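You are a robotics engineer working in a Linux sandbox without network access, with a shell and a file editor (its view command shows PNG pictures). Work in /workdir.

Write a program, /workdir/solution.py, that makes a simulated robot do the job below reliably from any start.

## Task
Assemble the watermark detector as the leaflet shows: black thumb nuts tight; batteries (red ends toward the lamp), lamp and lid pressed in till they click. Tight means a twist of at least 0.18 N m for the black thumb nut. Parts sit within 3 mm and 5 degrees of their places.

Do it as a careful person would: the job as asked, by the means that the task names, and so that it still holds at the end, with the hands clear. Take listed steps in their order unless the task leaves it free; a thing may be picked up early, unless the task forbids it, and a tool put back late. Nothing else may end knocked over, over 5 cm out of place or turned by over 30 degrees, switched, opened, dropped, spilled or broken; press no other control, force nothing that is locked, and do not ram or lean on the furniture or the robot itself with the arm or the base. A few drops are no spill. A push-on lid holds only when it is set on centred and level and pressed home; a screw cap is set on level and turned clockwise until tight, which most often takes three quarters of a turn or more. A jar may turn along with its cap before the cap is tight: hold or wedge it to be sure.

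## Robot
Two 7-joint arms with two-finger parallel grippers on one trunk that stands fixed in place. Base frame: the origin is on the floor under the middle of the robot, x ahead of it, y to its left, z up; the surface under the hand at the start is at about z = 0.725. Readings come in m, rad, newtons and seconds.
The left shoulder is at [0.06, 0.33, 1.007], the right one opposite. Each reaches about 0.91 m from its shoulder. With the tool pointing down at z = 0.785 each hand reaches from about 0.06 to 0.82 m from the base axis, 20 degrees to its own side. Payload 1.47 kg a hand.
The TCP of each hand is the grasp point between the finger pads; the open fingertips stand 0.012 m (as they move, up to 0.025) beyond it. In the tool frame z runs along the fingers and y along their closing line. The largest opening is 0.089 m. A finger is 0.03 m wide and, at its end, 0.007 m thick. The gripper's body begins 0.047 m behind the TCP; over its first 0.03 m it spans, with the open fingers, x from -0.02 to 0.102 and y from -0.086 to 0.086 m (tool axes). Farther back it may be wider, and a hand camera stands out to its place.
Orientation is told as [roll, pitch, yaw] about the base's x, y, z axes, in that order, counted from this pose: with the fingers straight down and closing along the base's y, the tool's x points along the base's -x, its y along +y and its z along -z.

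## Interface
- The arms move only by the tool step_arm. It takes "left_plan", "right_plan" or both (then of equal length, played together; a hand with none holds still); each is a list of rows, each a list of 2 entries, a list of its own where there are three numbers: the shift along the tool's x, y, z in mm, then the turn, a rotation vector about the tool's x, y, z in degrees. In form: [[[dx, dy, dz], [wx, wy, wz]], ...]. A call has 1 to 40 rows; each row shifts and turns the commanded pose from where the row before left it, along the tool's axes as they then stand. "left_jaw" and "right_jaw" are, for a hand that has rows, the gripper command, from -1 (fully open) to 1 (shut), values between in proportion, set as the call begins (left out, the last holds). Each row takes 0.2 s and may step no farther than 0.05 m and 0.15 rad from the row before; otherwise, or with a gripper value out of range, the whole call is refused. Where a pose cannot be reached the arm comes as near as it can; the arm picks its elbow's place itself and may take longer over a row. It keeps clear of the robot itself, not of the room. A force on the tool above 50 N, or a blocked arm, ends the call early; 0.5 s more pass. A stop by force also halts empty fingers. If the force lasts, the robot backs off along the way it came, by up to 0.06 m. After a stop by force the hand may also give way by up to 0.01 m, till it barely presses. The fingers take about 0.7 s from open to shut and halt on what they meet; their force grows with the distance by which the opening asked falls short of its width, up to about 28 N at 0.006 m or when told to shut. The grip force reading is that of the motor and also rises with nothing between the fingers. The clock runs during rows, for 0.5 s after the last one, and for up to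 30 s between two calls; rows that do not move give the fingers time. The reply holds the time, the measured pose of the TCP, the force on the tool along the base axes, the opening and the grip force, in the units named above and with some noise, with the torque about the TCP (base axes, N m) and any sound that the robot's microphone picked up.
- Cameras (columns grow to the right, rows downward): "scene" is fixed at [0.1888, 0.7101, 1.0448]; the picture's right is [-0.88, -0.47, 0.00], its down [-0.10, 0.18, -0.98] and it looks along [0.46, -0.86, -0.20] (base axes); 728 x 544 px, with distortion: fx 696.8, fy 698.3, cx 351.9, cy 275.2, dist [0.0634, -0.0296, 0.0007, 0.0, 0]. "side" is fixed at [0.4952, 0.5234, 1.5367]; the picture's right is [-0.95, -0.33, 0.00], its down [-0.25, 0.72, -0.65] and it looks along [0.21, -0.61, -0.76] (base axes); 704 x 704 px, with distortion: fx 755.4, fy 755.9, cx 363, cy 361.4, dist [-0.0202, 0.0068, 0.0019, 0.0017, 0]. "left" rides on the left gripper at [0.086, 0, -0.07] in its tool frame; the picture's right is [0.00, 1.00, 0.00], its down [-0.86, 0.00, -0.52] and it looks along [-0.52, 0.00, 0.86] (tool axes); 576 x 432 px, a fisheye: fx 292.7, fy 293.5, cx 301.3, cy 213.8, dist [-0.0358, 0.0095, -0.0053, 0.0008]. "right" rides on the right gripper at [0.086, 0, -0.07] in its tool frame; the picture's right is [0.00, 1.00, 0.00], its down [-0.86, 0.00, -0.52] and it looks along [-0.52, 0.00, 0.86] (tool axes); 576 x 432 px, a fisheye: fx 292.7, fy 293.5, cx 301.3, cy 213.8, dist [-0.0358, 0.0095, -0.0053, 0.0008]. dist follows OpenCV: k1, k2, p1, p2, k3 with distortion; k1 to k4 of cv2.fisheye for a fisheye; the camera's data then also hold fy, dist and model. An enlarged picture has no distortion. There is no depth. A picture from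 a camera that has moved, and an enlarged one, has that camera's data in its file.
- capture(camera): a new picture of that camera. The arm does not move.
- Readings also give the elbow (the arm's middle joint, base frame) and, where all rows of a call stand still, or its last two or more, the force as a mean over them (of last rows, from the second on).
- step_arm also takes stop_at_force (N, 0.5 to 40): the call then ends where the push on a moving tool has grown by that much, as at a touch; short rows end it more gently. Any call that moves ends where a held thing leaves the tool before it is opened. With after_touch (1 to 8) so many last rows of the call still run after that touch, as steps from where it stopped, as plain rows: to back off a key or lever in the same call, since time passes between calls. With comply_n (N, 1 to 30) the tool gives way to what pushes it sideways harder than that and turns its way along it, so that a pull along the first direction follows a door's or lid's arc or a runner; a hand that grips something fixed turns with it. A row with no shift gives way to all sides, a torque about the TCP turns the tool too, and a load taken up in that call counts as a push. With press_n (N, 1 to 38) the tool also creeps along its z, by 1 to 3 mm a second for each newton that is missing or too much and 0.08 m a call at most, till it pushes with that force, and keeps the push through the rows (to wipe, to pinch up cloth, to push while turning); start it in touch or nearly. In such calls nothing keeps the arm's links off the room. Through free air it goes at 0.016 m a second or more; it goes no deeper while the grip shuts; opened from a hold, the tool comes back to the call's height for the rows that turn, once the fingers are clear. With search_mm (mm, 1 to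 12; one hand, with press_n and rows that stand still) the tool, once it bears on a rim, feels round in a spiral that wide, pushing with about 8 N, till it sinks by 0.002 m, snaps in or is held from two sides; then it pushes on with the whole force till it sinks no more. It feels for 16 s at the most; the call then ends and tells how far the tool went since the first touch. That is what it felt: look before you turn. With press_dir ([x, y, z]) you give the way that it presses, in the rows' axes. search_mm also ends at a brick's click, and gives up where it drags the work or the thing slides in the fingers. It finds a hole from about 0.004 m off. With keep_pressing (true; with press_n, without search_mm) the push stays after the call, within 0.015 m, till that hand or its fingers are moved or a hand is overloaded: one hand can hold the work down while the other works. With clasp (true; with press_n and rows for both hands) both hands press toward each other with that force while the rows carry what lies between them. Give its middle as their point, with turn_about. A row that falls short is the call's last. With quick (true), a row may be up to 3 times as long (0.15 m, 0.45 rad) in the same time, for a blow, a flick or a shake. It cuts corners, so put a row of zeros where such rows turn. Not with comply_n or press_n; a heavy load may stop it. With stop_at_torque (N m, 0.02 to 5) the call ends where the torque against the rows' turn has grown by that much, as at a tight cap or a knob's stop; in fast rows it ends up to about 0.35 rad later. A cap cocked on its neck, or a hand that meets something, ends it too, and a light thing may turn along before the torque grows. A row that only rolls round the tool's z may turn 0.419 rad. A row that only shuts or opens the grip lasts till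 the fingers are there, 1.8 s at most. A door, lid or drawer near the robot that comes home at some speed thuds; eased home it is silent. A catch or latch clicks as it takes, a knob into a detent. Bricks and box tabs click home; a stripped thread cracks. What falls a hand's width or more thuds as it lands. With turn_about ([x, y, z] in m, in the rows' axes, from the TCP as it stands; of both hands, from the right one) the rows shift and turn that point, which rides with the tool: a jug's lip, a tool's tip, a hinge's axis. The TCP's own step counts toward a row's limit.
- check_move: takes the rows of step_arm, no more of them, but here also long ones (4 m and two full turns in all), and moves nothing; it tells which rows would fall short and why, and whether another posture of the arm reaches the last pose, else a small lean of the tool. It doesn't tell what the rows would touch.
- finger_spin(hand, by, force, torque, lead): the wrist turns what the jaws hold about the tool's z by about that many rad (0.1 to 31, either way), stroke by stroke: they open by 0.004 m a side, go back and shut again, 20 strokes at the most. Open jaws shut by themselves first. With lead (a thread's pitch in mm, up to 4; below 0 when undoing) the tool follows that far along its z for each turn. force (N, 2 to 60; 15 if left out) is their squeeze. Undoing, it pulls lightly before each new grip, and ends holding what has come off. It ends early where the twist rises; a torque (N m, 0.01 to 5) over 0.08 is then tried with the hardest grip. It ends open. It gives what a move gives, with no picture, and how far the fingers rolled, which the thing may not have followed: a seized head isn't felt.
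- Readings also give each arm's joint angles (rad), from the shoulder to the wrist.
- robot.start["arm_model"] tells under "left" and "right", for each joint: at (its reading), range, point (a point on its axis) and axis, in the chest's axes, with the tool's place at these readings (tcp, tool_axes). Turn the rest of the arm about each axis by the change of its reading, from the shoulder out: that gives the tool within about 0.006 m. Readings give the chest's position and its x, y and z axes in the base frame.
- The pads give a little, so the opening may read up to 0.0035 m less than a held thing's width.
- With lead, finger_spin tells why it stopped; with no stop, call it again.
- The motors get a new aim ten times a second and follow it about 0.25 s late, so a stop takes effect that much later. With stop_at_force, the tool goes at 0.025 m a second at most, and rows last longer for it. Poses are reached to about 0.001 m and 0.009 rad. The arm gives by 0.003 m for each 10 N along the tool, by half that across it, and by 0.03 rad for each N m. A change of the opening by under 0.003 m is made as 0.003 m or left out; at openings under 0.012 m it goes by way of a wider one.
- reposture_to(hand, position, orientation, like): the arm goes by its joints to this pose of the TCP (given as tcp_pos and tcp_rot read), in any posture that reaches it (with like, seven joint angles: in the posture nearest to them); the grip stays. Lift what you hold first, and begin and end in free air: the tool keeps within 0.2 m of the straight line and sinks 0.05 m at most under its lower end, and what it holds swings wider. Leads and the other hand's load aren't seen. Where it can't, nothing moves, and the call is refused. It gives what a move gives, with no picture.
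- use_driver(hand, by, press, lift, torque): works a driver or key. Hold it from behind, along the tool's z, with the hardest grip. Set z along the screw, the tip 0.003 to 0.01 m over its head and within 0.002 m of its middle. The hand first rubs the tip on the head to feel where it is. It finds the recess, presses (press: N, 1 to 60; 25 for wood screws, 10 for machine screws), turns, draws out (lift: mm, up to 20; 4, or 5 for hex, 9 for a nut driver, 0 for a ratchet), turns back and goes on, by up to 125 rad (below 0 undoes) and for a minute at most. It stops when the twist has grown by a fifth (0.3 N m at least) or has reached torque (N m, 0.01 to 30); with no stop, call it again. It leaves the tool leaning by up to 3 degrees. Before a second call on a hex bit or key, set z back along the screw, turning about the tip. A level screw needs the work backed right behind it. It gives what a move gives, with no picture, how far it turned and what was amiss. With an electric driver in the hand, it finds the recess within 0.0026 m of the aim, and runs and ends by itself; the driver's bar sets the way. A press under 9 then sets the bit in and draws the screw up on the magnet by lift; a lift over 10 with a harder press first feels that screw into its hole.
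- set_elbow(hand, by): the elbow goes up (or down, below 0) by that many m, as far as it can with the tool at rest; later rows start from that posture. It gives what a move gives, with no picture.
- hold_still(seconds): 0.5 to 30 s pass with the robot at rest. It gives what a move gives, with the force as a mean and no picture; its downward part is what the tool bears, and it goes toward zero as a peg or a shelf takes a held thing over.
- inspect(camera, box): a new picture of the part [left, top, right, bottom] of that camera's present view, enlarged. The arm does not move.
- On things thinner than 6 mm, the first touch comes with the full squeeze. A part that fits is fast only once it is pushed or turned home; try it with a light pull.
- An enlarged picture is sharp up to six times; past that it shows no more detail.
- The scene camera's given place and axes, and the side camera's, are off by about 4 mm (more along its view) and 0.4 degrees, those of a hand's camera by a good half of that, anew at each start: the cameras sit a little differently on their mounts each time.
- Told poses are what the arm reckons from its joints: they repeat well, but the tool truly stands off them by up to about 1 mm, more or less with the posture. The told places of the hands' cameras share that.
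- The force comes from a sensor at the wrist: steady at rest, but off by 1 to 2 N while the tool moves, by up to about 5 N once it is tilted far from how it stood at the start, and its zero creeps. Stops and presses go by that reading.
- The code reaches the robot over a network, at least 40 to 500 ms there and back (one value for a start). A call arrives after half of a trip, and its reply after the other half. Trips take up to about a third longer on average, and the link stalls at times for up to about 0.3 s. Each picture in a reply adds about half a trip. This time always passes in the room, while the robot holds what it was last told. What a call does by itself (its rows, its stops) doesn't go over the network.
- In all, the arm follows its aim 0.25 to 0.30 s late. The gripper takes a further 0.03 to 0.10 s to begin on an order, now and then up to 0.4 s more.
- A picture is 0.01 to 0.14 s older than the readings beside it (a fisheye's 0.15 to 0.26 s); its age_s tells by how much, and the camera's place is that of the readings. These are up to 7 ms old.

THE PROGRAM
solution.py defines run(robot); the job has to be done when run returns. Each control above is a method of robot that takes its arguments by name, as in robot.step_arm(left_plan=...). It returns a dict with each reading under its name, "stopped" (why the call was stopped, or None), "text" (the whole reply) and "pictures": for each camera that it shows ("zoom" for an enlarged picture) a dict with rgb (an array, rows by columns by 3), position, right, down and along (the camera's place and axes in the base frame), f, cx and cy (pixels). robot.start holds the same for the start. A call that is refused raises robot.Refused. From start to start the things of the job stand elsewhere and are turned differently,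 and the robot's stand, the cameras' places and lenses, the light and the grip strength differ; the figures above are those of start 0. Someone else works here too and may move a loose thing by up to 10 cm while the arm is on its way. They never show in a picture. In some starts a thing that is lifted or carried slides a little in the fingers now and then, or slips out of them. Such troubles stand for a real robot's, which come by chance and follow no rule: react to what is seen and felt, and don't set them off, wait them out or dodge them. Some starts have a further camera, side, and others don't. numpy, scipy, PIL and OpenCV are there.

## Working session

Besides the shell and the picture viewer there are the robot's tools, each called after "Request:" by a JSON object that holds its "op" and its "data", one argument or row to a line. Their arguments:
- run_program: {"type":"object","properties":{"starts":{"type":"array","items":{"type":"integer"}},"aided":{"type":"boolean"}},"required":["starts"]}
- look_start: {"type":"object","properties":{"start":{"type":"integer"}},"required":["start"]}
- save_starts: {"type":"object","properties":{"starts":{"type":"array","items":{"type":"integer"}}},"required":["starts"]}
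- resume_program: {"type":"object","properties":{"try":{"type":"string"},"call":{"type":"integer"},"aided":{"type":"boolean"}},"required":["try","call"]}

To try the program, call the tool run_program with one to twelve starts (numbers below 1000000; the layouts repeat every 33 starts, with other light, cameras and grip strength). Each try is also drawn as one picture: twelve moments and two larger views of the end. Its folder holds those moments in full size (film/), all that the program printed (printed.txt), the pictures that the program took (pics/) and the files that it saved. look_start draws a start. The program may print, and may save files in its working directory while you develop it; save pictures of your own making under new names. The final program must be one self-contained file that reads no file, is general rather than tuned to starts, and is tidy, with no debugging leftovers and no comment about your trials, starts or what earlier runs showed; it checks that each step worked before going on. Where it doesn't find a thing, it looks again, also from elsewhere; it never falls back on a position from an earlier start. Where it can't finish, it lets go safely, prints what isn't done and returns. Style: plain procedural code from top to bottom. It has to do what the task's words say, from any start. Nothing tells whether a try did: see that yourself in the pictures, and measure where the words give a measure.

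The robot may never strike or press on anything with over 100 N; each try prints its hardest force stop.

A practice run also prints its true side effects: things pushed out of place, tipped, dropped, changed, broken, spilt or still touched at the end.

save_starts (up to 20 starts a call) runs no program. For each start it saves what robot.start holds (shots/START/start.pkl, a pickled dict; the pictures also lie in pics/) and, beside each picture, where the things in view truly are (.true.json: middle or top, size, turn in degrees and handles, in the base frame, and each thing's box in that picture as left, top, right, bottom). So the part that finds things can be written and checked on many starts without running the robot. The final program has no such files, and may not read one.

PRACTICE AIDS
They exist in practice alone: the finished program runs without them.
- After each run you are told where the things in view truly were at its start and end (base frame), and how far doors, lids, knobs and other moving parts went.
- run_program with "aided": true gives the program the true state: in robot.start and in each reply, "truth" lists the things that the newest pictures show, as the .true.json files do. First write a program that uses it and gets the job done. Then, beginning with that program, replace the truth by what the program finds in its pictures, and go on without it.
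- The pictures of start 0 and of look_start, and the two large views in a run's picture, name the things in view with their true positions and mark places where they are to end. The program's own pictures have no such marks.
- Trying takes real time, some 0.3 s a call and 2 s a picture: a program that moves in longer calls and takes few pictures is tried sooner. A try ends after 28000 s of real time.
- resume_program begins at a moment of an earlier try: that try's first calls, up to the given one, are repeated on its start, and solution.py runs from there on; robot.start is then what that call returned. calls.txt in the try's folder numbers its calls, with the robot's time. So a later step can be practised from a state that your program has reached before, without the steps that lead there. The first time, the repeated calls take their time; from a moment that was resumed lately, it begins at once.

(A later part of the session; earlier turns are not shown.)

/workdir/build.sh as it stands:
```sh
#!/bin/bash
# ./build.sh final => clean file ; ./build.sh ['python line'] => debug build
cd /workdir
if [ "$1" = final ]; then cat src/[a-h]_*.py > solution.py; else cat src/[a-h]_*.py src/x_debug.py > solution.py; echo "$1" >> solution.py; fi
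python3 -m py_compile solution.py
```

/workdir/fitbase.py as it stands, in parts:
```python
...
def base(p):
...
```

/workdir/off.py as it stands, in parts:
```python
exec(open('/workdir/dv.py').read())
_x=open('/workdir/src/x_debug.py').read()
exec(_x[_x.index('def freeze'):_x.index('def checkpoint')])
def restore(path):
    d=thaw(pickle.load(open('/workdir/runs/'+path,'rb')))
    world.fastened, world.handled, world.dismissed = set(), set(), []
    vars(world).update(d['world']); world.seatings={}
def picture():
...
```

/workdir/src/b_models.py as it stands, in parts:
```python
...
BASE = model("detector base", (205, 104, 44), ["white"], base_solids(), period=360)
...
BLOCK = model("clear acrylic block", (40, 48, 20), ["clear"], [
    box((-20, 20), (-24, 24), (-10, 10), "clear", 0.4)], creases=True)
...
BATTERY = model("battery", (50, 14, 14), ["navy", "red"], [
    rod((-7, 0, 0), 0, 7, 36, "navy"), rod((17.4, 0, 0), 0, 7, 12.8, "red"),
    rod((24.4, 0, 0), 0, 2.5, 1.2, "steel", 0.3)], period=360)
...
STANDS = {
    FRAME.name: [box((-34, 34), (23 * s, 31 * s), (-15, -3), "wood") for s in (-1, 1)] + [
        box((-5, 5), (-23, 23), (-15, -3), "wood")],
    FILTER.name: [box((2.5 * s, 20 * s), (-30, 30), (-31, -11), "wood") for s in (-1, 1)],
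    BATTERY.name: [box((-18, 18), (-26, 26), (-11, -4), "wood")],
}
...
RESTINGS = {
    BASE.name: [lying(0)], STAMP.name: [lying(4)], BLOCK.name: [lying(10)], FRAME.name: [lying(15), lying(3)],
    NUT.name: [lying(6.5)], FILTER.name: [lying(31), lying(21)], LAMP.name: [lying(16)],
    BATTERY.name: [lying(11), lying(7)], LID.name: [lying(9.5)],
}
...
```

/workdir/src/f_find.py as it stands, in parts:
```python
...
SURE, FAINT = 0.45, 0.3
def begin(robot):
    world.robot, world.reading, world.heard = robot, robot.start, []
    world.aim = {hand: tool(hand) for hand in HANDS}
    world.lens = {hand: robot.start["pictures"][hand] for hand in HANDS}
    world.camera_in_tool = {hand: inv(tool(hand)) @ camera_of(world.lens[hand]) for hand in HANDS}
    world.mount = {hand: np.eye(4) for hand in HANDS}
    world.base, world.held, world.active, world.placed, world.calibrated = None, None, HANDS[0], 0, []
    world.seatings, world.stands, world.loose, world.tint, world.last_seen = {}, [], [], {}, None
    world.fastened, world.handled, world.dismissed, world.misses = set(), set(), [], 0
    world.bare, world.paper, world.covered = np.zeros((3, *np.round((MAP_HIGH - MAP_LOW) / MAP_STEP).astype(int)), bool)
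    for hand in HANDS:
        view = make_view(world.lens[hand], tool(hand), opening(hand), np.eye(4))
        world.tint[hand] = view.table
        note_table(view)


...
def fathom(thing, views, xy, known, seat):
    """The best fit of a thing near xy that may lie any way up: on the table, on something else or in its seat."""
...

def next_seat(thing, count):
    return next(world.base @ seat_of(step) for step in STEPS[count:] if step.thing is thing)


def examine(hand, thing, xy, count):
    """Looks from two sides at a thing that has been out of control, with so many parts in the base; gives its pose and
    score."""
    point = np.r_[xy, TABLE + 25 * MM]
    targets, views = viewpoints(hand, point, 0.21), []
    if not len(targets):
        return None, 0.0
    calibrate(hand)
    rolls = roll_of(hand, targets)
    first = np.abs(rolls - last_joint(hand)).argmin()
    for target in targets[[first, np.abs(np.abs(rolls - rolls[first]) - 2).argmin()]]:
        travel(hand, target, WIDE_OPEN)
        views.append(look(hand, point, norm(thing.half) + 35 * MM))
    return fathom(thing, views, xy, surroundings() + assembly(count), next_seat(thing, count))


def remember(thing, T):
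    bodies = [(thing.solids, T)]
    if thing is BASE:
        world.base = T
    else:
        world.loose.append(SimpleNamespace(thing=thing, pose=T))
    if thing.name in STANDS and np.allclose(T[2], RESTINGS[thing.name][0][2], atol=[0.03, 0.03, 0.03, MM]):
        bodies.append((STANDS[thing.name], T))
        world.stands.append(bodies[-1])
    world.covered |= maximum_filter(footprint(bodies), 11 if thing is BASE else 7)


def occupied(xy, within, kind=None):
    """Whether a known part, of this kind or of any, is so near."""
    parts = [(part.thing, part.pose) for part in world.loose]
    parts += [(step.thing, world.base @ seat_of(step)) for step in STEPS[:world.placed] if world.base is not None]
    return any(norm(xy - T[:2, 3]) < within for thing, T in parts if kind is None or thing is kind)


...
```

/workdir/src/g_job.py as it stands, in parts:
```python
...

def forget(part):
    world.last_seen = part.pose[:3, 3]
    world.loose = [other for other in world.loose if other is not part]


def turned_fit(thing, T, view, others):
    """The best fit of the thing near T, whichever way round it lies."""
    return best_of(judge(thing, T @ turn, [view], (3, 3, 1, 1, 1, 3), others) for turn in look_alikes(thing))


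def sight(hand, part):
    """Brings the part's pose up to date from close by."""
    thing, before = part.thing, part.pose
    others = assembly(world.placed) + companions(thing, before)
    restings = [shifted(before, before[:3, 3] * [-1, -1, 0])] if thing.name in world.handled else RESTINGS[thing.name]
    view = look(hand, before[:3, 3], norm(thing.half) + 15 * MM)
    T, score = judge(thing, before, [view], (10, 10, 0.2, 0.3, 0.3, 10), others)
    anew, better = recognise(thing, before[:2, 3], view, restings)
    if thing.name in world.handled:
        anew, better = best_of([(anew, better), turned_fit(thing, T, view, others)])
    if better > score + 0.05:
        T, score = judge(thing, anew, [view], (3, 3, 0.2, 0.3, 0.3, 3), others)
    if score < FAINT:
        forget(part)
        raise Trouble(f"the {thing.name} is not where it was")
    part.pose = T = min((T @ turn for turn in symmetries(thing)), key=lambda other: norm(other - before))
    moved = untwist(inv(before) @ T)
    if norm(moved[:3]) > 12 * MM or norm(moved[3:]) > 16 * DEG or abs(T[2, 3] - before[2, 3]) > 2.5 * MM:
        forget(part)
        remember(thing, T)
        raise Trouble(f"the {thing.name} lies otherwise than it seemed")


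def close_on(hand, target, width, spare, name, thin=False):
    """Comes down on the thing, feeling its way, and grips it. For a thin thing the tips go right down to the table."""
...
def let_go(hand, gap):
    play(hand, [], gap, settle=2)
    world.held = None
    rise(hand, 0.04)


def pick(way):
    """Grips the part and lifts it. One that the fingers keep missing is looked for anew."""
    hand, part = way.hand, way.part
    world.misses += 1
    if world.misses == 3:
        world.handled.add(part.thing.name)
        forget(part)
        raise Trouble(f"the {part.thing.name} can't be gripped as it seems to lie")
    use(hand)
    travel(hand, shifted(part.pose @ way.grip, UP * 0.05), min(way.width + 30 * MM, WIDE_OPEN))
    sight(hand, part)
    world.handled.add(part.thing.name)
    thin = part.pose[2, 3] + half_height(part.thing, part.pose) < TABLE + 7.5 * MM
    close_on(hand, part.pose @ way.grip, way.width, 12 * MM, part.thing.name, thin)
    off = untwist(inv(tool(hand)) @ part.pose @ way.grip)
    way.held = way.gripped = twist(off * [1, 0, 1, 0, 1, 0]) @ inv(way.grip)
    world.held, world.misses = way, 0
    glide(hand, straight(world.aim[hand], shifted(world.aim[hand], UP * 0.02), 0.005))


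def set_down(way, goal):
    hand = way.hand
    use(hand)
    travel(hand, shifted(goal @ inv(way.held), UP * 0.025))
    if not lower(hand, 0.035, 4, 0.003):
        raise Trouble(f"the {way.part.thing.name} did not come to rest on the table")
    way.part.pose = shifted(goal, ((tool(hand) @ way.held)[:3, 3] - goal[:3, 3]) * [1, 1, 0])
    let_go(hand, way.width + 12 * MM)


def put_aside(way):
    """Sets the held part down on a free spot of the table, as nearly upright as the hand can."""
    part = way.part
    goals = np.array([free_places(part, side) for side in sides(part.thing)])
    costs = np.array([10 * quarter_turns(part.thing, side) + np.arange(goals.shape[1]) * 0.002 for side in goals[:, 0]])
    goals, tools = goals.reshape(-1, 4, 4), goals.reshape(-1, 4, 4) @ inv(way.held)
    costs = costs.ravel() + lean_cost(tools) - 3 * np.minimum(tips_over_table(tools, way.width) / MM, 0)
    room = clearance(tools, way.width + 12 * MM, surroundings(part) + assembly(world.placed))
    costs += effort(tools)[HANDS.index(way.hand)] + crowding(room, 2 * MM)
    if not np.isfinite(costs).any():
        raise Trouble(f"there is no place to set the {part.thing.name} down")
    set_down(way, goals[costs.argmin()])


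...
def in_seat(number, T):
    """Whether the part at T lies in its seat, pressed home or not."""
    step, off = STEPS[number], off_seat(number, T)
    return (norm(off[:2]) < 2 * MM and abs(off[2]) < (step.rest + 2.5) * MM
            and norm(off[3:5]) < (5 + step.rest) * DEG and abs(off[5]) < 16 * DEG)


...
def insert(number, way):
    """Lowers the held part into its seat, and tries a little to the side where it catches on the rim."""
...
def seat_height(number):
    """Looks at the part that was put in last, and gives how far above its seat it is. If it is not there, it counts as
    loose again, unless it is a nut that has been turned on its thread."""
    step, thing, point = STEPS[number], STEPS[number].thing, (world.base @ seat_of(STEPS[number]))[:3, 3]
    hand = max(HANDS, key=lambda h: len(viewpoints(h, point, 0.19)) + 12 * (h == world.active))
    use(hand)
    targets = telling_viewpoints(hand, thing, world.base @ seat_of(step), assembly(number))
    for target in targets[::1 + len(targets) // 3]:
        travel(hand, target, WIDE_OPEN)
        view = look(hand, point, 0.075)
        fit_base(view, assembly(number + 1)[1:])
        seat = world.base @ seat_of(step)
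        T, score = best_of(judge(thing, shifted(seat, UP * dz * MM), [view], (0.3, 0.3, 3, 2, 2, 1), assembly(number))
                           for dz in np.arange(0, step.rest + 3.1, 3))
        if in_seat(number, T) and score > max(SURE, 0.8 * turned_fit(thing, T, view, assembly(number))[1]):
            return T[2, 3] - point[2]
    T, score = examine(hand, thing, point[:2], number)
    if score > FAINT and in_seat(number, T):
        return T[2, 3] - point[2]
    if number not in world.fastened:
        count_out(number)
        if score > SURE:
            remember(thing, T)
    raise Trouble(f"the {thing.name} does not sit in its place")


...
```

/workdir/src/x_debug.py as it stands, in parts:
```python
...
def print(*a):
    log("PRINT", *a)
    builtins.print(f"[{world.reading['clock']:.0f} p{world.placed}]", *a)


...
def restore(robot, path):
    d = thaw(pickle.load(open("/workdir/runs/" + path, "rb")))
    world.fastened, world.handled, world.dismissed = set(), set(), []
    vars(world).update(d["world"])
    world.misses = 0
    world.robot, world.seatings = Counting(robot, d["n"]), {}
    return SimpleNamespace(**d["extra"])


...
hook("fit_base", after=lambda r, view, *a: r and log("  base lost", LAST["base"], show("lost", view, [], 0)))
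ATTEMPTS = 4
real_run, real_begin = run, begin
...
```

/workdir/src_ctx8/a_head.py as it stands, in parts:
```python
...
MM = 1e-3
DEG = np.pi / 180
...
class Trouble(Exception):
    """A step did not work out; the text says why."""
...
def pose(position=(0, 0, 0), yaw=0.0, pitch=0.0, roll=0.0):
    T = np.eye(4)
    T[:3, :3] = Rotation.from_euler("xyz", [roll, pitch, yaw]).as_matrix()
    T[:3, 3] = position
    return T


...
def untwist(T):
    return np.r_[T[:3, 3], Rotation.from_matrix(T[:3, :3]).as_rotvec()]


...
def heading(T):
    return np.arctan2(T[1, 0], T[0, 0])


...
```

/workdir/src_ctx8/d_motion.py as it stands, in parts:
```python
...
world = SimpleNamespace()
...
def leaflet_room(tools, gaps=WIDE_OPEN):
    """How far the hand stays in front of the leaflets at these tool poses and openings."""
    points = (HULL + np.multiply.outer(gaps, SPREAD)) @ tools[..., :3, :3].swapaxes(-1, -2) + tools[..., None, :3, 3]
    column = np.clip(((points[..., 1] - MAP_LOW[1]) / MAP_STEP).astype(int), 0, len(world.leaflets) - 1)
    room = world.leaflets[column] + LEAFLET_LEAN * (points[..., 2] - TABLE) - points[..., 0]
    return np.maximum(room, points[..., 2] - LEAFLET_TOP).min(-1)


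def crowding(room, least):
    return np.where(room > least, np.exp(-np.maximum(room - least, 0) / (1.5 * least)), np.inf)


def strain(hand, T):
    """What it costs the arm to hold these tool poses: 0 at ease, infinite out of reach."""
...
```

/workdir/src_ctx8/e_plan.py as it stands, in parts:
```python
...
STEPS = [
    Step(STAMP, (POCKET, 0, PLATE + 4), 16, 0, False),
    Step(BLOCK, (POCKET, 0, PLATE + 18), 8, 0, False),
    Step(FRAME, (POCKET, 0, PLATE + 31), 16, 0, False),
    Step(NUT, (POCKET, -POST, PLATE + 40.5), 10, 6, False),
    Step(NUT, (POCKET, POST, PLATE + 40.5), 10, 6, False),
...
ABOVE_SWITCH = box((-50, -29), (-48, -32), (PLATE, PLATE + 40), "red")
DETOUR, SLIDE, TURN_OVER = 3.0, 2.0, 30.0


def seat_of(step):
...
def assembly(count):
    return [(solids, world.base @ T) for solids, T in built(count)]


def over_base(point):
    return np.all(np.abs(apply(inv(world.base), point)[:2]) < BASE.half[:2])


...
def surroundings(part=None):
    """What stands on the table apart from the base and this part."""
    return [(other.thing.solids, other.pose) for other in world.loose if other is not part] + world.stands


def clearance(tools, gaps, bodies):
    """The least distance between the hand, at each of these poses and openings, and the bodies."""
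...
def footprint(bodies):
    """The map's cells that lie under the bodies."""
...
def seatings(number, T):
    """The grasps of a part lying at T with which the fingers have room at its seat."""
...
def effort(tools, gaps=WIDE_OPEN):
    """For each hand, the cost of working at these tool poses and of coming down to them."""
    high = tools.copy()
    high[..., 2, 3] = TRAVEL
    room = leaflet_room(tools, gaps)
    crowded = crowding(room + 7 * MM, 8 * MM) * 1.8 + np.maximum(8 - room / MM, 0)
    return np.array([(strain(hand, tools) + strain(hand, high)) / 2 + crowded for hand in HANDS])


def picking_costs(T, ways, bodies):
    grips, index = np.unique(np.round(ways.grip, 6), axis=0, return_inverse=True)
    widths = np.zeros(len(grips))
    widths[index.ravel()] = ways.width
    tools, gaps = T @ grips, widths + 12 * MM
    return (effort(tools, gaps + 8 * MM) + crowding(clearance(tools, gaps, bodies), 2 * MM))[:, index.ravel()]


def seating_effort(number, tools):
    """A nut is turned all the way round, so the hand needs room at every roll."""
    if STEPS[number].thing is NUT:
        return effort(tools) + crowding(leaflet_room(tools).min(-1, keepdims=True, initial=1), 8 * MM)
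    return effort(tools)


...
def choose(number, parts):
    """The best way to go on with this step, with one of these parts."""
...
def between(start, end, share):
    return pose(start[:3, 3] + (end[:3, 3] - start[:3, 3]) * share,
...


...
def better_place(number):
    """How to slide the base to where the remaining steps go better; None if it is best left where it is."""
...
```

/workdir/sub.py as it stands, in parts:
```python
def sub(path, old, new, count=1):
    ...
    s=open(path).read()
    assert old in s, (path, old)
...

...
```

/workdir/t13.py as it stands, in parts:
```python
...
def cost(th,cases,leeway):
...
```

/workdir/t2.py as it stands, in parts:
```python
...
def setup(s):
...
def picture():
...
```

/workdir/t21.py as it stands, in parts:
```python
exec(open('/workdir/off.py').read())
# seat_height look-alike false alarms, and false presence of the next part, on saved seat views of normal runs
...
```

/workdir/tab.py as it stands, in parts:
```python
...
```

```bash
cd /workdir; (python3 t2.py $(seq 0 16) > /tmp/t2a.txt 2>&1 &) ; python3 t2.py $(seq 17 32) > /tmp/t2b.txt 2>&1; sleep 20; cat /tmp/t2a.txt /tmp/t2b.txt
```

```text
0 inf SLIDE r0.7 [-80. -20.] -90 5s pl:r0.8 bl:r0.5 fr:r0.5 nu:r0.2 nu:r1.5 sl:l4.4 pl:l0.3 ba:l0.6 ba:l0.7 li:l0.1 7s
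1 inf SLIDE r0.7 [-60. -20.] 0 3s pl:r0.8 bl:r0.4 fr:r0.4 nu:R3.6 nu:R7.5 sl:l4.2 pl:l0.4 ba:l0.6 ba:l0.6 li:l0.1 12s
2 13.8 SLIDE l0.0 [-40.   0.] 0 3s pl:l0.7 bl:r0.5 fr:r0.7 nu:r0.5 nu:r0.4 sl:l3.0 pl:l0.1 ba:l0.7 ba:-- li:l0.3 4s
3 4.6 1s pl:r1.0 bl:r0.6 fr:r0.6 nu:l0.5 nu:r0.2 sl:l0.4 pl:l0.1 ba:l0.6 ba:l1.2 li:l0.1 2s
4 6.2 0s pl:r0.8 bl:r0.4 fr:r0.4 nu:r0.6 nu:R3.6 sl:l0.2 pl:l0.1 ba:l0.6 ba:l0.7 li:l0.1 4s
5 3.4 0s pl:r0.8 bl:r0.4 fr:r0.5 nu:r0.2 nu:r0.2 sl:l0.5 pl:l0.2 ba:l0.6 ba:l0.6 li:l0.4 0s
6 8.5 0s pl:l1.0 bl:r1.2 fr:r1.1 nu:l0.4 nu:R4.4 sl:l0.2 pl:l0.1 ba:l0.6 ba:l0.8 li:l0.1 3s
7 4.3 0s pl:r0.8 bl:r0.5 fr:r0.4 nu:r0.2 nu:r1.0 sl:l0.9 pl:l0.1 ba:l0.6 ba:l0.9 li:l0.1 1s
8 inf SLIDE r0.4 [-60.   0.] 0 1s pl:r1.2 bl:r0.6 fr:r1.0 nu:r0.2 nu:r1.2 sl:l4.0 pl:l0.1 ba:l0.7 ba:l0.6 li:l0.2 2s
9 inf SLIDE r0.4 [-100.   40.] 15 3s pl:r0.8 bl:r0.4 fr:r0.7 nu:r0.2 nu:r0.2 sl:l1.0 pl:l0.1 ba:L6.8 ba:l6.5 li:l0.5 7s
10 11.3 2s pl:l1.1 bl:r1.2 fr:r1.2 nu:r2.9 nu:L3.4 sl:l1.6 pl:l0.1 ba:l0.6 ba:l0.6 li:l0.1 5s
11 13.9 SLIDE l0.2 [-0. 20.] 60 1s pl:r0.8 bl:r0.5 fr:r0.4 nu:r0.2 nu:r0.2 sl:r4.5 pl:l0.6 ba:l0.6 ba:l1.2 li:l0.1 2s
12 16.0 SLIDE l0.0 [-60. -40.] -75 2s pl:r0.8 bl:r0.4 fr:r1.1 nu:r0.2 nu:r0.6 sl:l0.3 pl:l0.1 ba:l0.8 ba:L8.5 li:l0.2 3s
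13 4.7 0s pl:r0.8 bl:r0.4 fr:r1.0 nu:r0.2 nu:r0.5 sl:l0.4 pl:l1.1 ba:l0.6 ba:l0.7 li:l0.1 0s
14 8.1 0s pl:r0.8 bl:r0.4 fr:r1.0 nu:r0.2 nu:r0.2 sl:l0.2 pl:L5.5 ba:l1.3 ba:l1.4 li:l0.5 1s
15 11.9 SLIDE r0.2 [-20.  20.] 90 1s pl:r0.8 bl:r0.5 fr:r0.6 nu:r0.2 nu:r0.2 sl:l0.5 pl:l0.2 ba:l0.6 ba:l1.2 li:l0.1 1s
16 5.3 0s pl:r0.8 bl:r0.5 fr:r0.4 nu:r0.3 nu:r0.2 sl:l1.1 pl:l0.3 ba:l0.7 ba:l1.7 li:l0.2 0s
[16, 272, 372, 2592, 2592, 774, 100, 56, 17, 234, 774, 0, 0, 0, 0, 0, 0, 0, 0, 17, 0, 0, 2592, 2592, 234, 56, 0, 0, 0]
17 12.4 SLIDE l0.0 [-40.   0.] 15 5s pl:l1.0 bl:r1.0 fr:r1.4 nu:l0.0 nu:r0.5 sl:l0.6 pl:l0.1 ba:l0.6 ba:l0.6 li:l0.1 5s
18 7.3 0s pl:l1.1 bl:r1.0 fr:r2.1 nu:r0.7 nu:l0.7 sl:l0.2 pl:l0.1 ba:l0.9 ba:l0.9 li:l0.2 1s
19 13.1 2s pl:r1.5 bl:r0.7 fr:r1.1 nu:R4.0 nu:L5.0 sl:l0.5 pl:l1.7 ba:l0.7 ba:l0.7 li:l0.2 9s
20 14.9 SLIDE l0.0 [  -0. -100.] 15 2s pl:R4.2 bl:r1.1 fr:r1.3 nu:l0.0 nu:r1.0 sl:l2.2 pl:l0.1 ba:l0.6 ba:l0.7 li:l0.1 3s
21 7.5 0s pl:r0.8 bl:r0.4 fr:r0.4 nu:r0.2 nu:r1.2 sl:l0.6 pl:l3.1 ba:l0.6 ba:l2.0 li:l0.1 1s
22 8.9 0s pl:r0.8 bl:r0.4 fr:r0.4 nu:r0.2 nu:r0.2 sl:r0.4 pl:L3.5 ba:l2.1 ba:l2.2 li:r0.3 1s
23 6.3 0s pl:r0.8 bl:r0.5 fr:r1.0 nu:r0.4 nu:r0.2 sl:r1.9 pl:l0.4 ba:l0.7 ba:l0.9 li:r0.7 1s
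24 5.9 1s pl:r1.2 bl:r0.8 fr:l0.4 nu:l0.4 nu:r0.8 sl:l0.2 pl:l0.1 ba:l1.4 ba:l1.3 li:l0.3 1s
25 5.6 0s pl:r0.8 bl:r0.6 fr:r1.0 nu:r0.2 nu:r1.2 sl:l0.7 pl:l0.4 ba:l0.7 ba:l1.4 li:l0.1 1s
26 6.1 0s pl:r0.8 bl:r0.4 fr:r0.4 nu:r0.2 nu:r0.3 sl:l0.5 pl:r0.5 ba:l1.6 ba:l2.0 li:l0.7 1s
27 14.7 SLIDE r0.2 [-0. 20.] 90 3s pl:r0.8 bl:r0.4 fr:r1.0 nu:r0.2 nu:r1.3 sl:r4.5 pl:r0.4 ba:l0.7 ba:l1.2 li:l0.2 4s
28 7.5 0s pl:r1.0 bl:r0.6 fr:r0.7 nu:r0.7 nu:R3.6 sl:l0.3 pl:l0.1 ba:l0.6 ba:l0.6 li:l0.5 3s
29 10.4 SLIDE l0.2 [-60.  80.] -30 2s pl:r0.8 bl:r0.5 fr:r0.5 nu:r0.4 nu:r0.3 sl:l1.3 pl:l0.1 ba:l1.2 ba:l0.9 li:r0.3 2s
30 inf SLIDE r0.8 [-60.  20.] 0 1s pl:r0.8 bl:r0.5 fr:r1.0 nu:r0.2 nu:r0.3 sl:l1.6 pl:l0.1 ba:l0.6 ba:l0.6 li:l0.7 1s
31 16.0 SLIDE l0.0 [ -0. -20.] 45 2s pl:r1.0 bl:r0.6 fr:r1.4 nu:l0.5 nu:r0.5 sl:l0.2 pl:l0.1 ba:l0.6 ba:l1.5 li:l0.1 2s
32 4.8 1s pl:r1.1 bl:r0.7 fr:r1.0 nu:l0.4 nu:r0.4 sl:l0.2 pl:l0.1 ba:l0.6 ba:l0.7 li:l0.2 1s
[16, 272, 372, 2592, 2592, 774, 100, 56, 17, 234, 0, 0, 0, 0, 0, 0, 0, 0, 0, 0, 0, 0, 234, 774, 2592]
```

```bash
cd /workdir; cat > /tmp/e3.py <<'EOF'
from sub import *
sub('f_find.py','''    return fathom(thing, views, xy, surroundings() + assembly(count), next_seat(thing, count))
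''','''    T, score = fathom(thing, views, xy, surroundings() + assembly(count), next_seat(thing, count))
    return T, score and credible(thing, T, score)
''')
sub('f_find.py','''def next_seat(thing, count):''','''def credible(thing, T, score):
    """The base shows through the clear block, and its edges partly bear out a block that is not there."""
    return score - 0.3 * (thing is BLOCK and over_base(T[:3, 3]))


def next_seat(thing, count):''')
sub('g_job.py','''        if in_seat(number, T) and score > max(SURE, 0.8 * turned_fit(thing, T, view, assembly(number))[1]):
            return''','''        right_way_round = score > 0.8 * turned_fit(thing, T, view, assembly(number))[1]
        if in_seat(number, T) and right_way_round and credible(thing, T, score) > SURE:
            return''')
EOF
PYTHONPATH=. python3 /tmp/e3.py; ./build.sh; cat > /tmp/t.py <<'EOF'
import sys; sys.argv=['x']; sys.path.insert(0,'/workdir')
exec(open('/workdir/t2.py').read().split("if __name__")[0])
np.set_printoptions(precision=2, suppress=True, linewidth=250)
setup(2); w=better_place(0); world.base=w.goal
print(world.base[:2,3],heading(world.base)/DEG)
for n in range(8):
    w=choose(n,[p for p in world.loose if p.thing is STEPS[n].thing]); world.loose[:]=[p for p in world.loose if p is not w.part]
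p=[p for p in world.loose if p.thing is BATTERY][0]; print(p.pose)
ways=seatings(8,p.pose); print(len(ways.cost))
pc=picking_costs(p.pose,ways,surroundings(p)+assembly(8)); print('pick',pc.min(1))
tools=p.pose@ways.grip
print('effort',effort(tools,ways.width+0.02).min(1),'clear',clearance(tools,ways.width+0.012,surroundings(p)+assembly(8)).max())
se=seating_effort(8,world.base@ways.seat@ways.grip); print('seat',se.min(1))
im=picture(); im[::-1,::-1][footprint(surroundings())]=(0,0,255); cv2.imwrite('/tmp/m.png',cv2.resize(im,None,fx=3,fy=3,interpolation=0))
print(better_place(8))
EOF
python3 /tmp/t.py; grep -E "way|slid" runs/026_start2/log.txt | cut -c1-220
```

```text
[0.65 0.09] -148.0
[[-0.05  1.    0.    0.81]
 [-1.   -0.05  0.    0.34]
 [ 0.    0.    1.    0.74]
 [ 0.    0.    0.    1.  ]]
17
pick [inf inf]
effort [0.1 inf] clear 0.003402932284074338
seat [ 0. inf]
None
[12 #13]   recognise v011_rec green filter slide [0.52 0.49 0.48 0.48 0.52 0.45 0.38 0.36 0.48 0.42] at [798.66 263.82 755.65] 104 base None
[12 #13]   FOUND green filter slide [798.66 263.82 756.  ] 104
[46 #25]   way ('right', np.float64(0.19), 'w', 55, 'grip', array([  29.67,    0.  ,   51.97,   -0.  , -165.01,   -0.  ]), 'part', None, 'goal', (array([646.19,  89.77]), -134))
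[101 #43]   slid [ 647.21   89.58  724.74 -134.35] 0.93 v020_slid
[101 #43]   way None
[101 #43]   way ('right', np.float64(0.47), 'w', 40, 'grip', array([  -0.  ,    0.  ,   21.39,  127.29, -127.29,    0.  ]), 'part', array([589.86, -61.65, 729.  ]), 'goal', None)
[141 #62]   way ('right', np.float64(0.25), 'w', 40, 'grip', array([   0.  ,    0.  ,   20.89,  127.29, -127.29,    0.  ]), 'part', array([ 505.38, -138.56,  735.  ]), 'goal', None)
[187 #85]   way ('right', np.float64(0.2), 'w', 48, 'grip', array([   0.  ,    0.  ,   12.92,  127.29, -127.29,   -0.  ]), 'part', array([ 720.94, -180.77,  740.  ]), 'goal', None)
[228 #104]   way ('right', np.float64(0.18), 'w', 26, 'grip', array([  0.  ,   0.  ,  21.35,  46.59, 173.88,   0.  ]), 'part', array([ 582.83, -164.7 ,  731.5 ]), 'goal', None)
[389 #189]   way ('right', np.float64(0.21), 'w', 26, 'grip', array([  0.  ,   0.  ,  21.35, 155.9 , -90.01,   0.  ]), 'part', array([677.13, -45.89, 731.5 ]), 'goal', None)
[684 #337] STEP 5 green filter slide
[684 #337]   way ('left', np.float64(1.76), 'w', 4, 'grip', array([  -0.  ,    2.95,   35.6 ,  119.28, -119.28,   15.7 ]), 'part', array([798.66, 263.82, 756.  ]), 'goal', None)
[720 #348]   sight  v048_sight green filter slide [0.8  0.9  0.86 0.78] at [795.96 265.35 756.7 ] 104 base None
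[736 #357]   measure  v049_measure green filter slide [0.21 0.22 0.22 0.17 0.21 0.13] at [628.02  72.56 812.78] 46 base 0.94 held [ 0.25  0.68 -0.15  0.07 -0.38 -0.05] base [ 645.26   90.06  724.79 -134.63]
[739 #359]   measure  v050_measure green filter slide [0.21 0.21 0.21 0.21 0.21 0.15] at [628.72  73.03 792.66] 46 base 0.92 held [ 0.24  0.67 -0.19  0.09  0.31 -0.13] base [ 645.44   89.82  724.87 -134.6 ]
[742 #361]   measure  v051_measure green filter slide [0.18 0.18 0.18 0.29 0.19 0.12] at [631.68  70.23 776.21] 46 base 0.92 held [-0.62  0.73  9.27  0.1   4.66 -0.15] base [ 645.52   89.75  724.85 -134.61]
[754 #367]   measure  v052_measure green filter slide [0.1  0.21 0.16 0.25 0.2  0.19] at [630.23  72.78 778.92] 46 base 0.9 held [ 1.75  0.42 17.68  0.09  0.65 -0.21] base [ 645.48   90.02  724.76 -134.62]
[767 #374]   seat_height 0.6257 v053_seat green filter slide [0.63 0.64] at [629.18  73.07 768.41] -135 base 0.88
[767 #374]   way ('left', np.float64(0.22), 'w', 30, 'grip', array([  0.  ,   0.  ,  27.67, 180.01,  -0.  ,   0.  ]), 'part', array([648.69, 219.17, 741.  ]), 'goal', None)
[840 #410]   way ('left', np.float64(0.26), 'w', 50, 'grip', array([   0.  ,   -1.69,   22.73, -119.28, -119.28,  -15.7 ]), 'part', array([758.2 , 336.28, 736.  ]), 'goal', None)
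[895 #438]   way ('left', np.float64(2.33), 'w', 50, 'grip', array([   0.  ,   -7.69,   22.73, -119.28, -119.28,  -15.7 ]), 'part', array([810.13, 333.96, 736.  ]), 'goal', None)
[952 #467]   way ('left', np.float64(0.14), 'w', 47, 'grip', array([  0.  ,   0.  ,  19.55,   0.  , 180.01,   0.  ]), 'part', array([507.63,  -4.04, 734.5 ]), 'goal', None)
```

```bash
cd /workdir; cat >> /tmp/t.py <<'EOF'
e=effort(tools,ways.width+0.02)[0]; c=clearance(tools,ways.width+0.012,surroundings(p)+assembly(8)); lr=leaflet_room(tools,ways.width+0.02)
for k in range(len(e)): print(untwist(ways.grip[k])*np.repeat([1000,57.3],3),round(ways.cost[k],2),'eff',round(e[k],2),'clear',round(c[k]*1000,1),'leaf',round(lr[k]*1000),'strain',strain('left',tools[k]),'seat',se[0,k], 'tilt',round(np.arcsin(tools[k][2,0])/DEG))
print([ (T[:3,3]) for s,T in surroundings(p)])
EOF
python3 /tmp/t.py | tail -19
```

```text
None
[   0.      6.     19.62  127.29 -127.29    0.  ] 0.79 eff inf clear 0.0 leaf 29 strain inf seat 0.46847988549603004 tilt 0
[  -0.      4.31   22.73 -119.28  119.28   15.7 ] 1.24 eff inf clear 0.9 leaf 31 strain inf seat 5.7885697055461975e-05 tilt -15
[  -0.      5.08   23.6   100.85 -100.85   41.77] 4.24 eff inf clear 1.7 leaf -53 strain inf seat inf tilt 45
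[   0.     -5.08   23.6  -100.85 -100.85  -41.77] 4.24 eff inf clear 2.8 leaf 39 strain inf seat 3.342858744478695e-05 tilt 45
[  -0.      4.31   22.73 -119.28 -119.28  -15.7 ] 1.24 eff inf clear 0.9 leaf -1 strain 0.4743567773395213 seat 5.7885697055461975e-05 tilt 15
[  0.     6.    19.62 127.29 127.29   0.  ] 0.79 eff inf clear 0.0 leaf -34 strain inf seat 0.29682035528781003 tilt 0
[  -0.      5.08   23.6   100.85 -100.85   41.77] 3.21 eff inf clear 1.7 leaf -53 strain inf seat inf tilt 45
[   0.     -5.08   23.6  -100.85 -100.85  -41.77] 5.51 eff inf clear 2.8 leaf 39 strain inf seat 2.5454383332932027e-05 tilt 45
[  0.   -12.67  18.3  -90.74 -90.74 -52.39] 3.88 eff inf clear 3.4 leaf 47 strain inf seat 0.4011900351683222 tilt 60
[   0.     -5.08   23.6  -100.85 -100.85  -41.77] 2.06 eff inf clear 2.8 leaf 39 strain inf seat 0.507687951001574 tilt 45
[   0.     -3.2    21.09 -110.41  110.41   29.58] 1.51 eff inf clear 1.7 leaf 36 strain inf seat 0.5261496400767018 tilt -30
[   0.     -5.08   23.6  -100.85 -100.85  -41.77] 2.45 eff inf clear 2.8 leaf 39 strain inf seat 6.5873821396908e-05 tilt 45
[   0.     -3.2    21.09 -110.41 -110.41  -29.58] 1.51 eff 0.1 clear 1.7 leaf 36 strain 0.0 seat 0.34955482863676623 tilt 30
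[  -0.      4.31   22.73 -119.28  119.28   15.7 ] 0.59 eff inf clear 0.9 leaf 31 strain inf seat 0.6000573938016147 tilt -15
[  -0.      5.08   23.6   100.85 -100.85   41.77] 5.51 eff inf clear 1.7 leaf -53 strain inf seat inf tilt 45
[   0.     -5.08   23.6  -100.85 -100.85  -41.77] 3.21 eff inf clear 2.8 leaf 39 strain inf seat 4.811742521043435e-05 tilt 45
[  -0.      4.31   22.73 -119.28 -119.28  -15.7 ] 0.59 eff inf clear 0.9 leaf -1 strain 0.4743567773395213 seat 0.4171995102052694 tilt 15
[array([ 0.51, -0.  ,  0.73]), array([ 0.72, -0.18,  0.74]), array([0.8 , 0.27, 0.76]), array([0.76, 0.34, 0.74]), array([0.81, 0.34, 0.74])]
```

View /tmp/m.png

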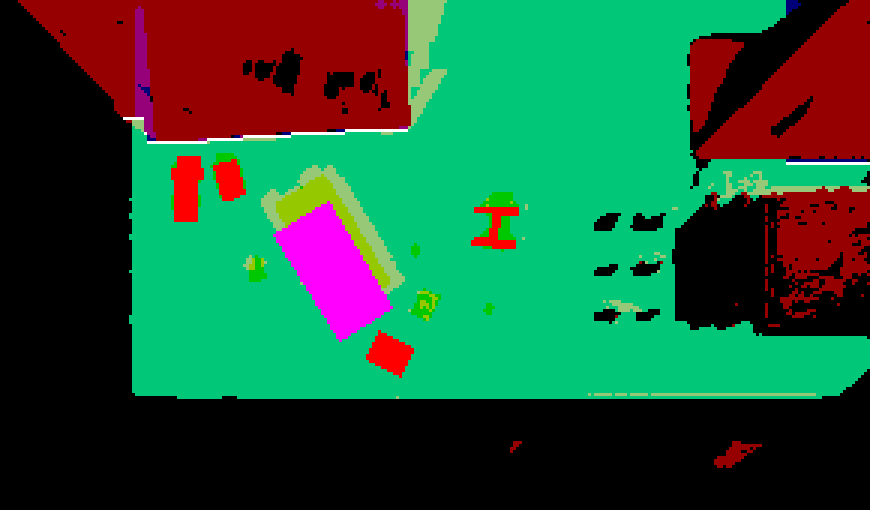

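```bash
cd /workdir; cat > /tmp/e4.py <<'EOF'
from sub import *
sub('d_motion.py','''def crowding(room, least):
    return np.where(room > least, np.exp(-np.maximum(room - least, 0) / (1.5 * least)), np.inf)
''','''def crowding(room, fair, least=None):
    """What it costs to have so little room: steeply more below a fair amount, and infinite below the least."""
    cost = np.exp(-np.maximum(room - fair, 0) / (1.5 * fair)) + 8 * np.maximum(1 - room / fair, 0)
    return np.where(room > (least or fair), cost, np.inf)
''')
sub('e_plan.py','''    room = leaflet_room(tools, gaps)
    crowded = crowding(room + 7 * MM, 8 * MM) * 1.8 + np.maximum(8 - room / MM, 0)
''','''    crowded = crowding(leaflet_room(tools, gaps), 8 * MM, MM)
''')
sub('e_plan.py','''    grips, index = np.unique(np.round(ways.grip, 6), axis=0, return_inverse=True)
''','''    """For each hand, the cost of gripping a thing at T in these ways; those that have just failed cost more."""
    grips, index = np.unique(np.round(ways.grip, 6), axis=0, return_inverse=True)
''')
sub('e_plan.py','''    tools, gaps = T @ grips, widths + 12 * MM
    return (effort(tools, gaps + 8 * MM) + crowding(clearance(tools, gaps, bodies), 2 * MM))[:, index.ravel()]
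''','''    tools, gaps = T @ grips, widths + SPARE
    costs = effort(tools, gaps + 8 * MM) + crowding(clearance(tools, gaps, bodies), 2 * MM, 0.5 * MM)
    return (costs + sum(2 * (norm(tools - failed, axis=(1, 2)) < 0.1) for failed in world.failed))[:, index.ravel()]
''')
sub('e_plan.py','''DETOUR, SLIDE, TURN_OVER = 3.0, 2.0, 30.0
''','''DETOUR, SLIDE, TURN_OVER = 3.0, 2.0, 30.0
SPARE = 11 * MM  # how much wider than a thing the fingers are as they come down on it
''')
sub('g_job.py','''    close_on(hand, part.pose @ way.grip, way.width, 12 * MM, part.thing.name, thin)
''','''    world.failed.append(part.pose @ way.grip)
    close_on(hand, part.pose @ way.grip, way.width, SPARE, part.thing.name, thin)
''')
sub('g_job.py','world.held, world.misses = way, 0','world.held, world.misses, world.failed = way, 0, []')
sub('g_job.py','let_go(hand, way.width + 12 * MM)','let_go(hand, way.width + SPARE)')
sub('g_job.py','clearance(tools, way.width + 12 * MM,','clearance(tools, way.width + SPARE,')
sub('f_find.py','world.fastened, world.handled, world.dismissed, world.misses = set(), set(), [], 0','world.fastened, world.handled, world.dismissed, world.misses, world.failed = set(), set(), [], 0, []')
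between('f_find.py','def remember(thing, T):','def occupied(','''def note_stand(thing, T):
    """A thing that lies as it does on its rest tells where that is."""
    if thing.name in STANDS and np.allclose(T[2], RESTINGS[thing.name][0][2], atol=[0.03, 0.03, 0.03, MM]):
        world.stands = [stand for stand in world.stands if norm(stand[1][:2, 3] - T[:2, 3]) > 12 * MM]
        world.stands.append((STANDS[thing.name], T))
        world.covered |= maximum_filter(footprint(world.stands[-1:]), 7)


def remember(thing, T):
    if thing is BASE:
        world.base = T
    else:
        world.loose.append(SimpleNamespace(thing=thing, pose=T))
    world.covered |= maximum_filter(footprint([(thing.solids, T)]), 11 if thing is BASE else 7)
    note_stand(thing, T)


''')
sub('g_job.py','''        forget(part)
        remember(thing, T)
        raise Trouble(f"the {thing.name} lies''','''        raise Trouble(f"the {thing.name} lies''')
sub('g_job.py','''    moved = untwist(inv(before) @ T)
''','''    note_stand(thing, T)
    moved = untwist(inv(before) @ T)
''')
sub('x_debug.py','    world.misses = 0\n','    world.misses, world.failed = 0, []\n')
sub('/workdir/off.py','world.seatings={}','world.seatings={}; world.failed=[]')
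EOF
PYTHONPATH=. python3 /tmp/e4.py; ./build.sh; grep -n "crowding(" src/*.py | cut -c1-170; (python3 t2.py $(seq 0 16) > /tmp/t2a.txt 2>&1 &) ; python3 t2.py $(seq 17 32) > /tmp/t2b.txt 2>&1; sleep 25; cat /tmp/t2a.txt /tmp/t2b.txt | grep -v '^\['
```

```text
src/d_motion.py:69:def crowding(room, fair, least=None):
src/e_plan.py:187:        cost = ways.cost[j] + lean[i, j] + crowding(room, 0.8 * MM)
src/e_plan.py:197:    crowded = crowding(leaflet_room(tools, gaps), 8 * MM, MM)
src/e_plan.py:207:    costs = effort(tools, gaps + 8 * MM) + crowding(clearance(tools, gaps, bodies), 2 * MM, 0.5 * MM)
src/e_plan.py:214:        return effort(tools) + crowding(leaflet_room(tools).min(-1, keepdims=True, initial=1), 8 * MM)
src/e_plan.py:353:             + 0.15 * np.maximum(45 - room / MM, 0) + crowding(on_top, 10 * MM))
src/e_plan.py:371:    cost += 3 * lean_cost(start) + crowding(room, MM)
src/e_plan.py:409:        way = cheapest(sliding[:, k] + crowding(crowded.reshape(7, -1).min(0), 4 * MM), ways, goal=goals[k])
src/g_job.py:101:    costs += effort(tools)[HANDS.index(way.hand)] + crowding(room, 2 * MM)
src/g_job.py:269:    costs = effort(tools) + 3 * lean_cost(tools) + crowding(clearance(grips, 0.0, built(number)), 1.5 * MM)
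0 inf SLIDE r0.7 [-80. -20.] -90 4s pl:r0.8 bl:r0.5 fr:r0.5 nu:r0.2 nu:r1.5 sl:l4.4 pl:l0.3 ba:l0.6 ba:l0.7 li:l0.1 5s
1 inf SLIDE r0.7 [-60. -20.] 0 3s pl:r0.8 bl:r0.4 fr:r0.4 nu:R3.6 nu:R7.5 sl:l4.2 pl:l0.4 ba:l0.6 ba:l0.6 li:l0.1 10s
2 13.8 SLIDE l0.0 [-40.   0.] 0 1s pl:l0.7 bl:r0.5 fr:r0.7 nu:r0.5 nu:r0.4 sl:l3.0 pl:l0.1 ba:l0.7 ba:l2.9 li:l0.3 1s
3 4.6 1s pl:r1.0 bl:r0.6 fr:r0.6 nu:l0.5 nu:r0.2 sl:l0.4 pl:l0.1 ba:l0.6 ba:l1.2 li:l0.1 1s
4 6.2 0s pl:r0.8 bl:r0.4 fr:r0.4 nu:r0.6 nu:R3.6 sl:l0.2 pl:l0.1 ba:l0.6 ba:l0.7 li:l0.1 3s
5 3.5 0s pl:r0.8 bl:r0.4 fr:r0.5 nu:r0.2 nu:r0.2 sl:l0.5 pl:l0.2 ba:l0.6 ba:l0.6 li:l0.4 0s
6 8.5 0s pl:l1.0 bl:r1.2 fr:r1.1 nu:l0.4 nu:R4.4 sl:l0.2 pl:l0.1 ba:l0.7 ba:l0.8 li:l0.1 3s
7 4.3 0s pl:r0.8 bl:r0.5 fr:r0.4 nu:r0.2 nu:r1.0 sl:l0.9 pl:l0.1 ba:l0.6 ba:l0.9 li:l0.1 1s
8 inf SLIDE r0.4 [-60.   0.] 0 1s pl:r1.2 bl:r0.6 fr:r1.0 nu:r0.2 nu:r1.2 sl:l4.0 pl:l0.1 ba:l0.7 ba:l0.6 li:l0.2 2s
9 inf SLIDE r0.4 [-100.   40.] 15 3s pl:r0.8 bl:r0.4 fr:r0.7 nu:r0.2 nu:r0.2 sl:l1.0 pl:l0.1 ba:L6.8 ba:l6.5 li:l0.5 6s
10 11.3 2s pl:l1.1 bl:r1.2 fr:r1.2 nu:r2.9 nu:L3.4 sl:l1.6 pl:l0.1 ba:l0.6 ba:l0.6 li:l0.1 4s
11 13.9 SLIDE l0.2 [-0. 20.] 60 1s pl:r0.8 bl:r0.5 fr:r0.4 nu:r0.2 nu:r0.2 sl:r4.5 pl:l0.6 ba:l0.6 ba:l1.2 li:l0.1 2s
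12 16.0 SLIDE l0.0 [-60. -40.] -75 2s pl:r0.8 bl:r0.4 fr:r1.1 nu:r0.2 nu:r0.6 sl:l0.3 pl:l0.1 ba:l0.8 ba:L8.5 li:l0.2 3s
13 4.7 0s pl:r0.8 bl:r0.4 fr:r1.0 nu:r0.2 nu:r0.5 sl:l0.4 pl:l1.1 ba:l0.6 ba:l0.7 li:l0.1 0s
14 8.1 0s pl:r0.8 bl:r0.4 fr:r1.0 nu:r0.2 nu:r0.2 sl:l0.2 pl:L5.5 ba:l1.3 ba:l1.4 li:l0.5 1s
15 11.9 SLIDE r0.2 [-20.  20.] 90 1s pl:r0.8 bl:r0.5 fr:r0.6 nu:r0.2 nu:r0.2 sl:l0.5 pl:l0.2 ba:l0.6 ba:l1.2 li:l0.1 1s
16 5.3 0s pl:r0.8 bl:r0.5 fr:r0.4 nu:r0.3 nu:r0.2 sl:l1.1 pl:l0.3 ba:l0.7 ba:l1.7 li:l0.2 0s
17 12.4 SLIDE l0.0 [-40.   0.] 15 3s pl:l1.0 bl:r1.0 fr:r1.4 nu:l0.0 nu:r0.5 sl:l0.6 pl:l0.1 ba:l0.6 ba:l0.6 li:l0.1 3s
18 7.3 0s pl:l1.1 bl:r1.0 fr:r2.1 nu:r0.7 nu:l0.7 sl:l0.2 pl:l0.1 ba:l0.9 ba:l0.9 li:l0.2 0s
19 13.1 1s pl:r1.5 bl:r0.7 fr:r1.1 nu:R4.0 nu:L5.0 sl:l0.5 pl:l1.7 ba:l0.7 ba:l0.7 li:l0.2 7s
20 14.9 SLIDE l0.0 [  -0. -100.] 15 1s pl:R4.1 bl:r1.1 fr:r1.3 nu:l0.0 nu:r1.0 sl:l2.1 pl:l0.1 ba:l0.6 ba:l0.7 li:l0.1 1s
21 7.5 0s pl:r0.8 bl:r0.4 fr:r0.4 nu:r0.2 nu:r1.2 sl:l0.6 pl:l3.1 ba:l0.6 ba:l2.0 li:l0.1 0s
22 8.9 0s pl:r0.8 bl:r0.4 fr:r0.4 nu:r0.2 nu:r0.2 sl:r0.4 pl:L3.5 ba:l2.2 ba:l2.2 li:r0.3 1s
23 6.3 0s pl:r0.8 bl:r0.5 fr:r1.0 nu:r0.4 nu:r0.2 sl:r1.9 pl:l0.4 ba:l0.7 ba:l0.9 li:r0.7 0s
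24 5.9 0s pl:r1.2 bl:r0.8 fr:l0.4 nu:l0.4 nu:r0.8 sl:l0.2 pl:l0.1 ba:l1.4 ba:l1.3 li:l0.3 1s
25 5.6 0s pl:r0.8 bl:r0.6 fr:r1.0 nu:r0.2 nu:r1.2 sl:l0.7 pl:l0.4 ba:l0.7 ba:l1.4 li:l0.1 0s
26 6.1 0s pl:r0.8 bl:r0.4 fr:r0.4 nu:r0.2 nu:r0.3 sl:l0.5 pl:r0.5 ba:l1.6 ba:l2.0 li:l0.7 0s
27 14.7 SLIDE r0.2 [-0. 20.] 90 2s pl:r0.8 bl:r0.4 fr:r1.0 nu:r0.2 nu:r1.3 sl:r4.5 pl:r0.4 ba:l0.7 ba:l1.3 li:l0.2 3s
28 7.5 0s pl:r1.0 bl:r0.6 fr:r0.7 nu:r0.7 nu:R3.6 sl:l0.3 pl:l0.1 ba:l0.6 ba:l0.6 li:l0.5 3s
29 10.4 SLIDE l0.2 [-60.  80.] -30 2s pl:r0.8 bl:r0.5 fr:r0.5 nu:r0.4 nu:r0.3 sl:l1.3 pl:l0.1 ba:l1.2 ba:l0.9 li:r0.3 2s
30 inf SLIDE r0.8 [-60.  20.] 0 1s pl:r0.8 bl:r0.5 fr:r1.0 nu:r0.2 nu:r0.3 sl:l1.6 pl:l0.1 ba:l0.6 ba:l0.6 li:l0.7 1s
31 16.0 SLIDE l0.0 [ -0. -20.] 45 2s pl:r1.0 bl:r0.6 fr:r1.4 nu:l0.5 nu:r0.5 sl:l0.2 pl:l0.1 ba:l0.6 ba:l1.5 li:l0.1 2s
32 4.8 1s pl:r1.1 bl:r0.7 fr:r1.0 nu:l0.4 nu:r0.4 sl:l0.2 pl:l0.1 ba:l0.6 ba:l0.7 li:l0.2 1s
```

```bash
cd /workdir; sed -i 's/^ATTEMPTS = 4/ATTEMPTS = 7/' src/x_debug.py; ./build.sh
```

```text
(no output)
```

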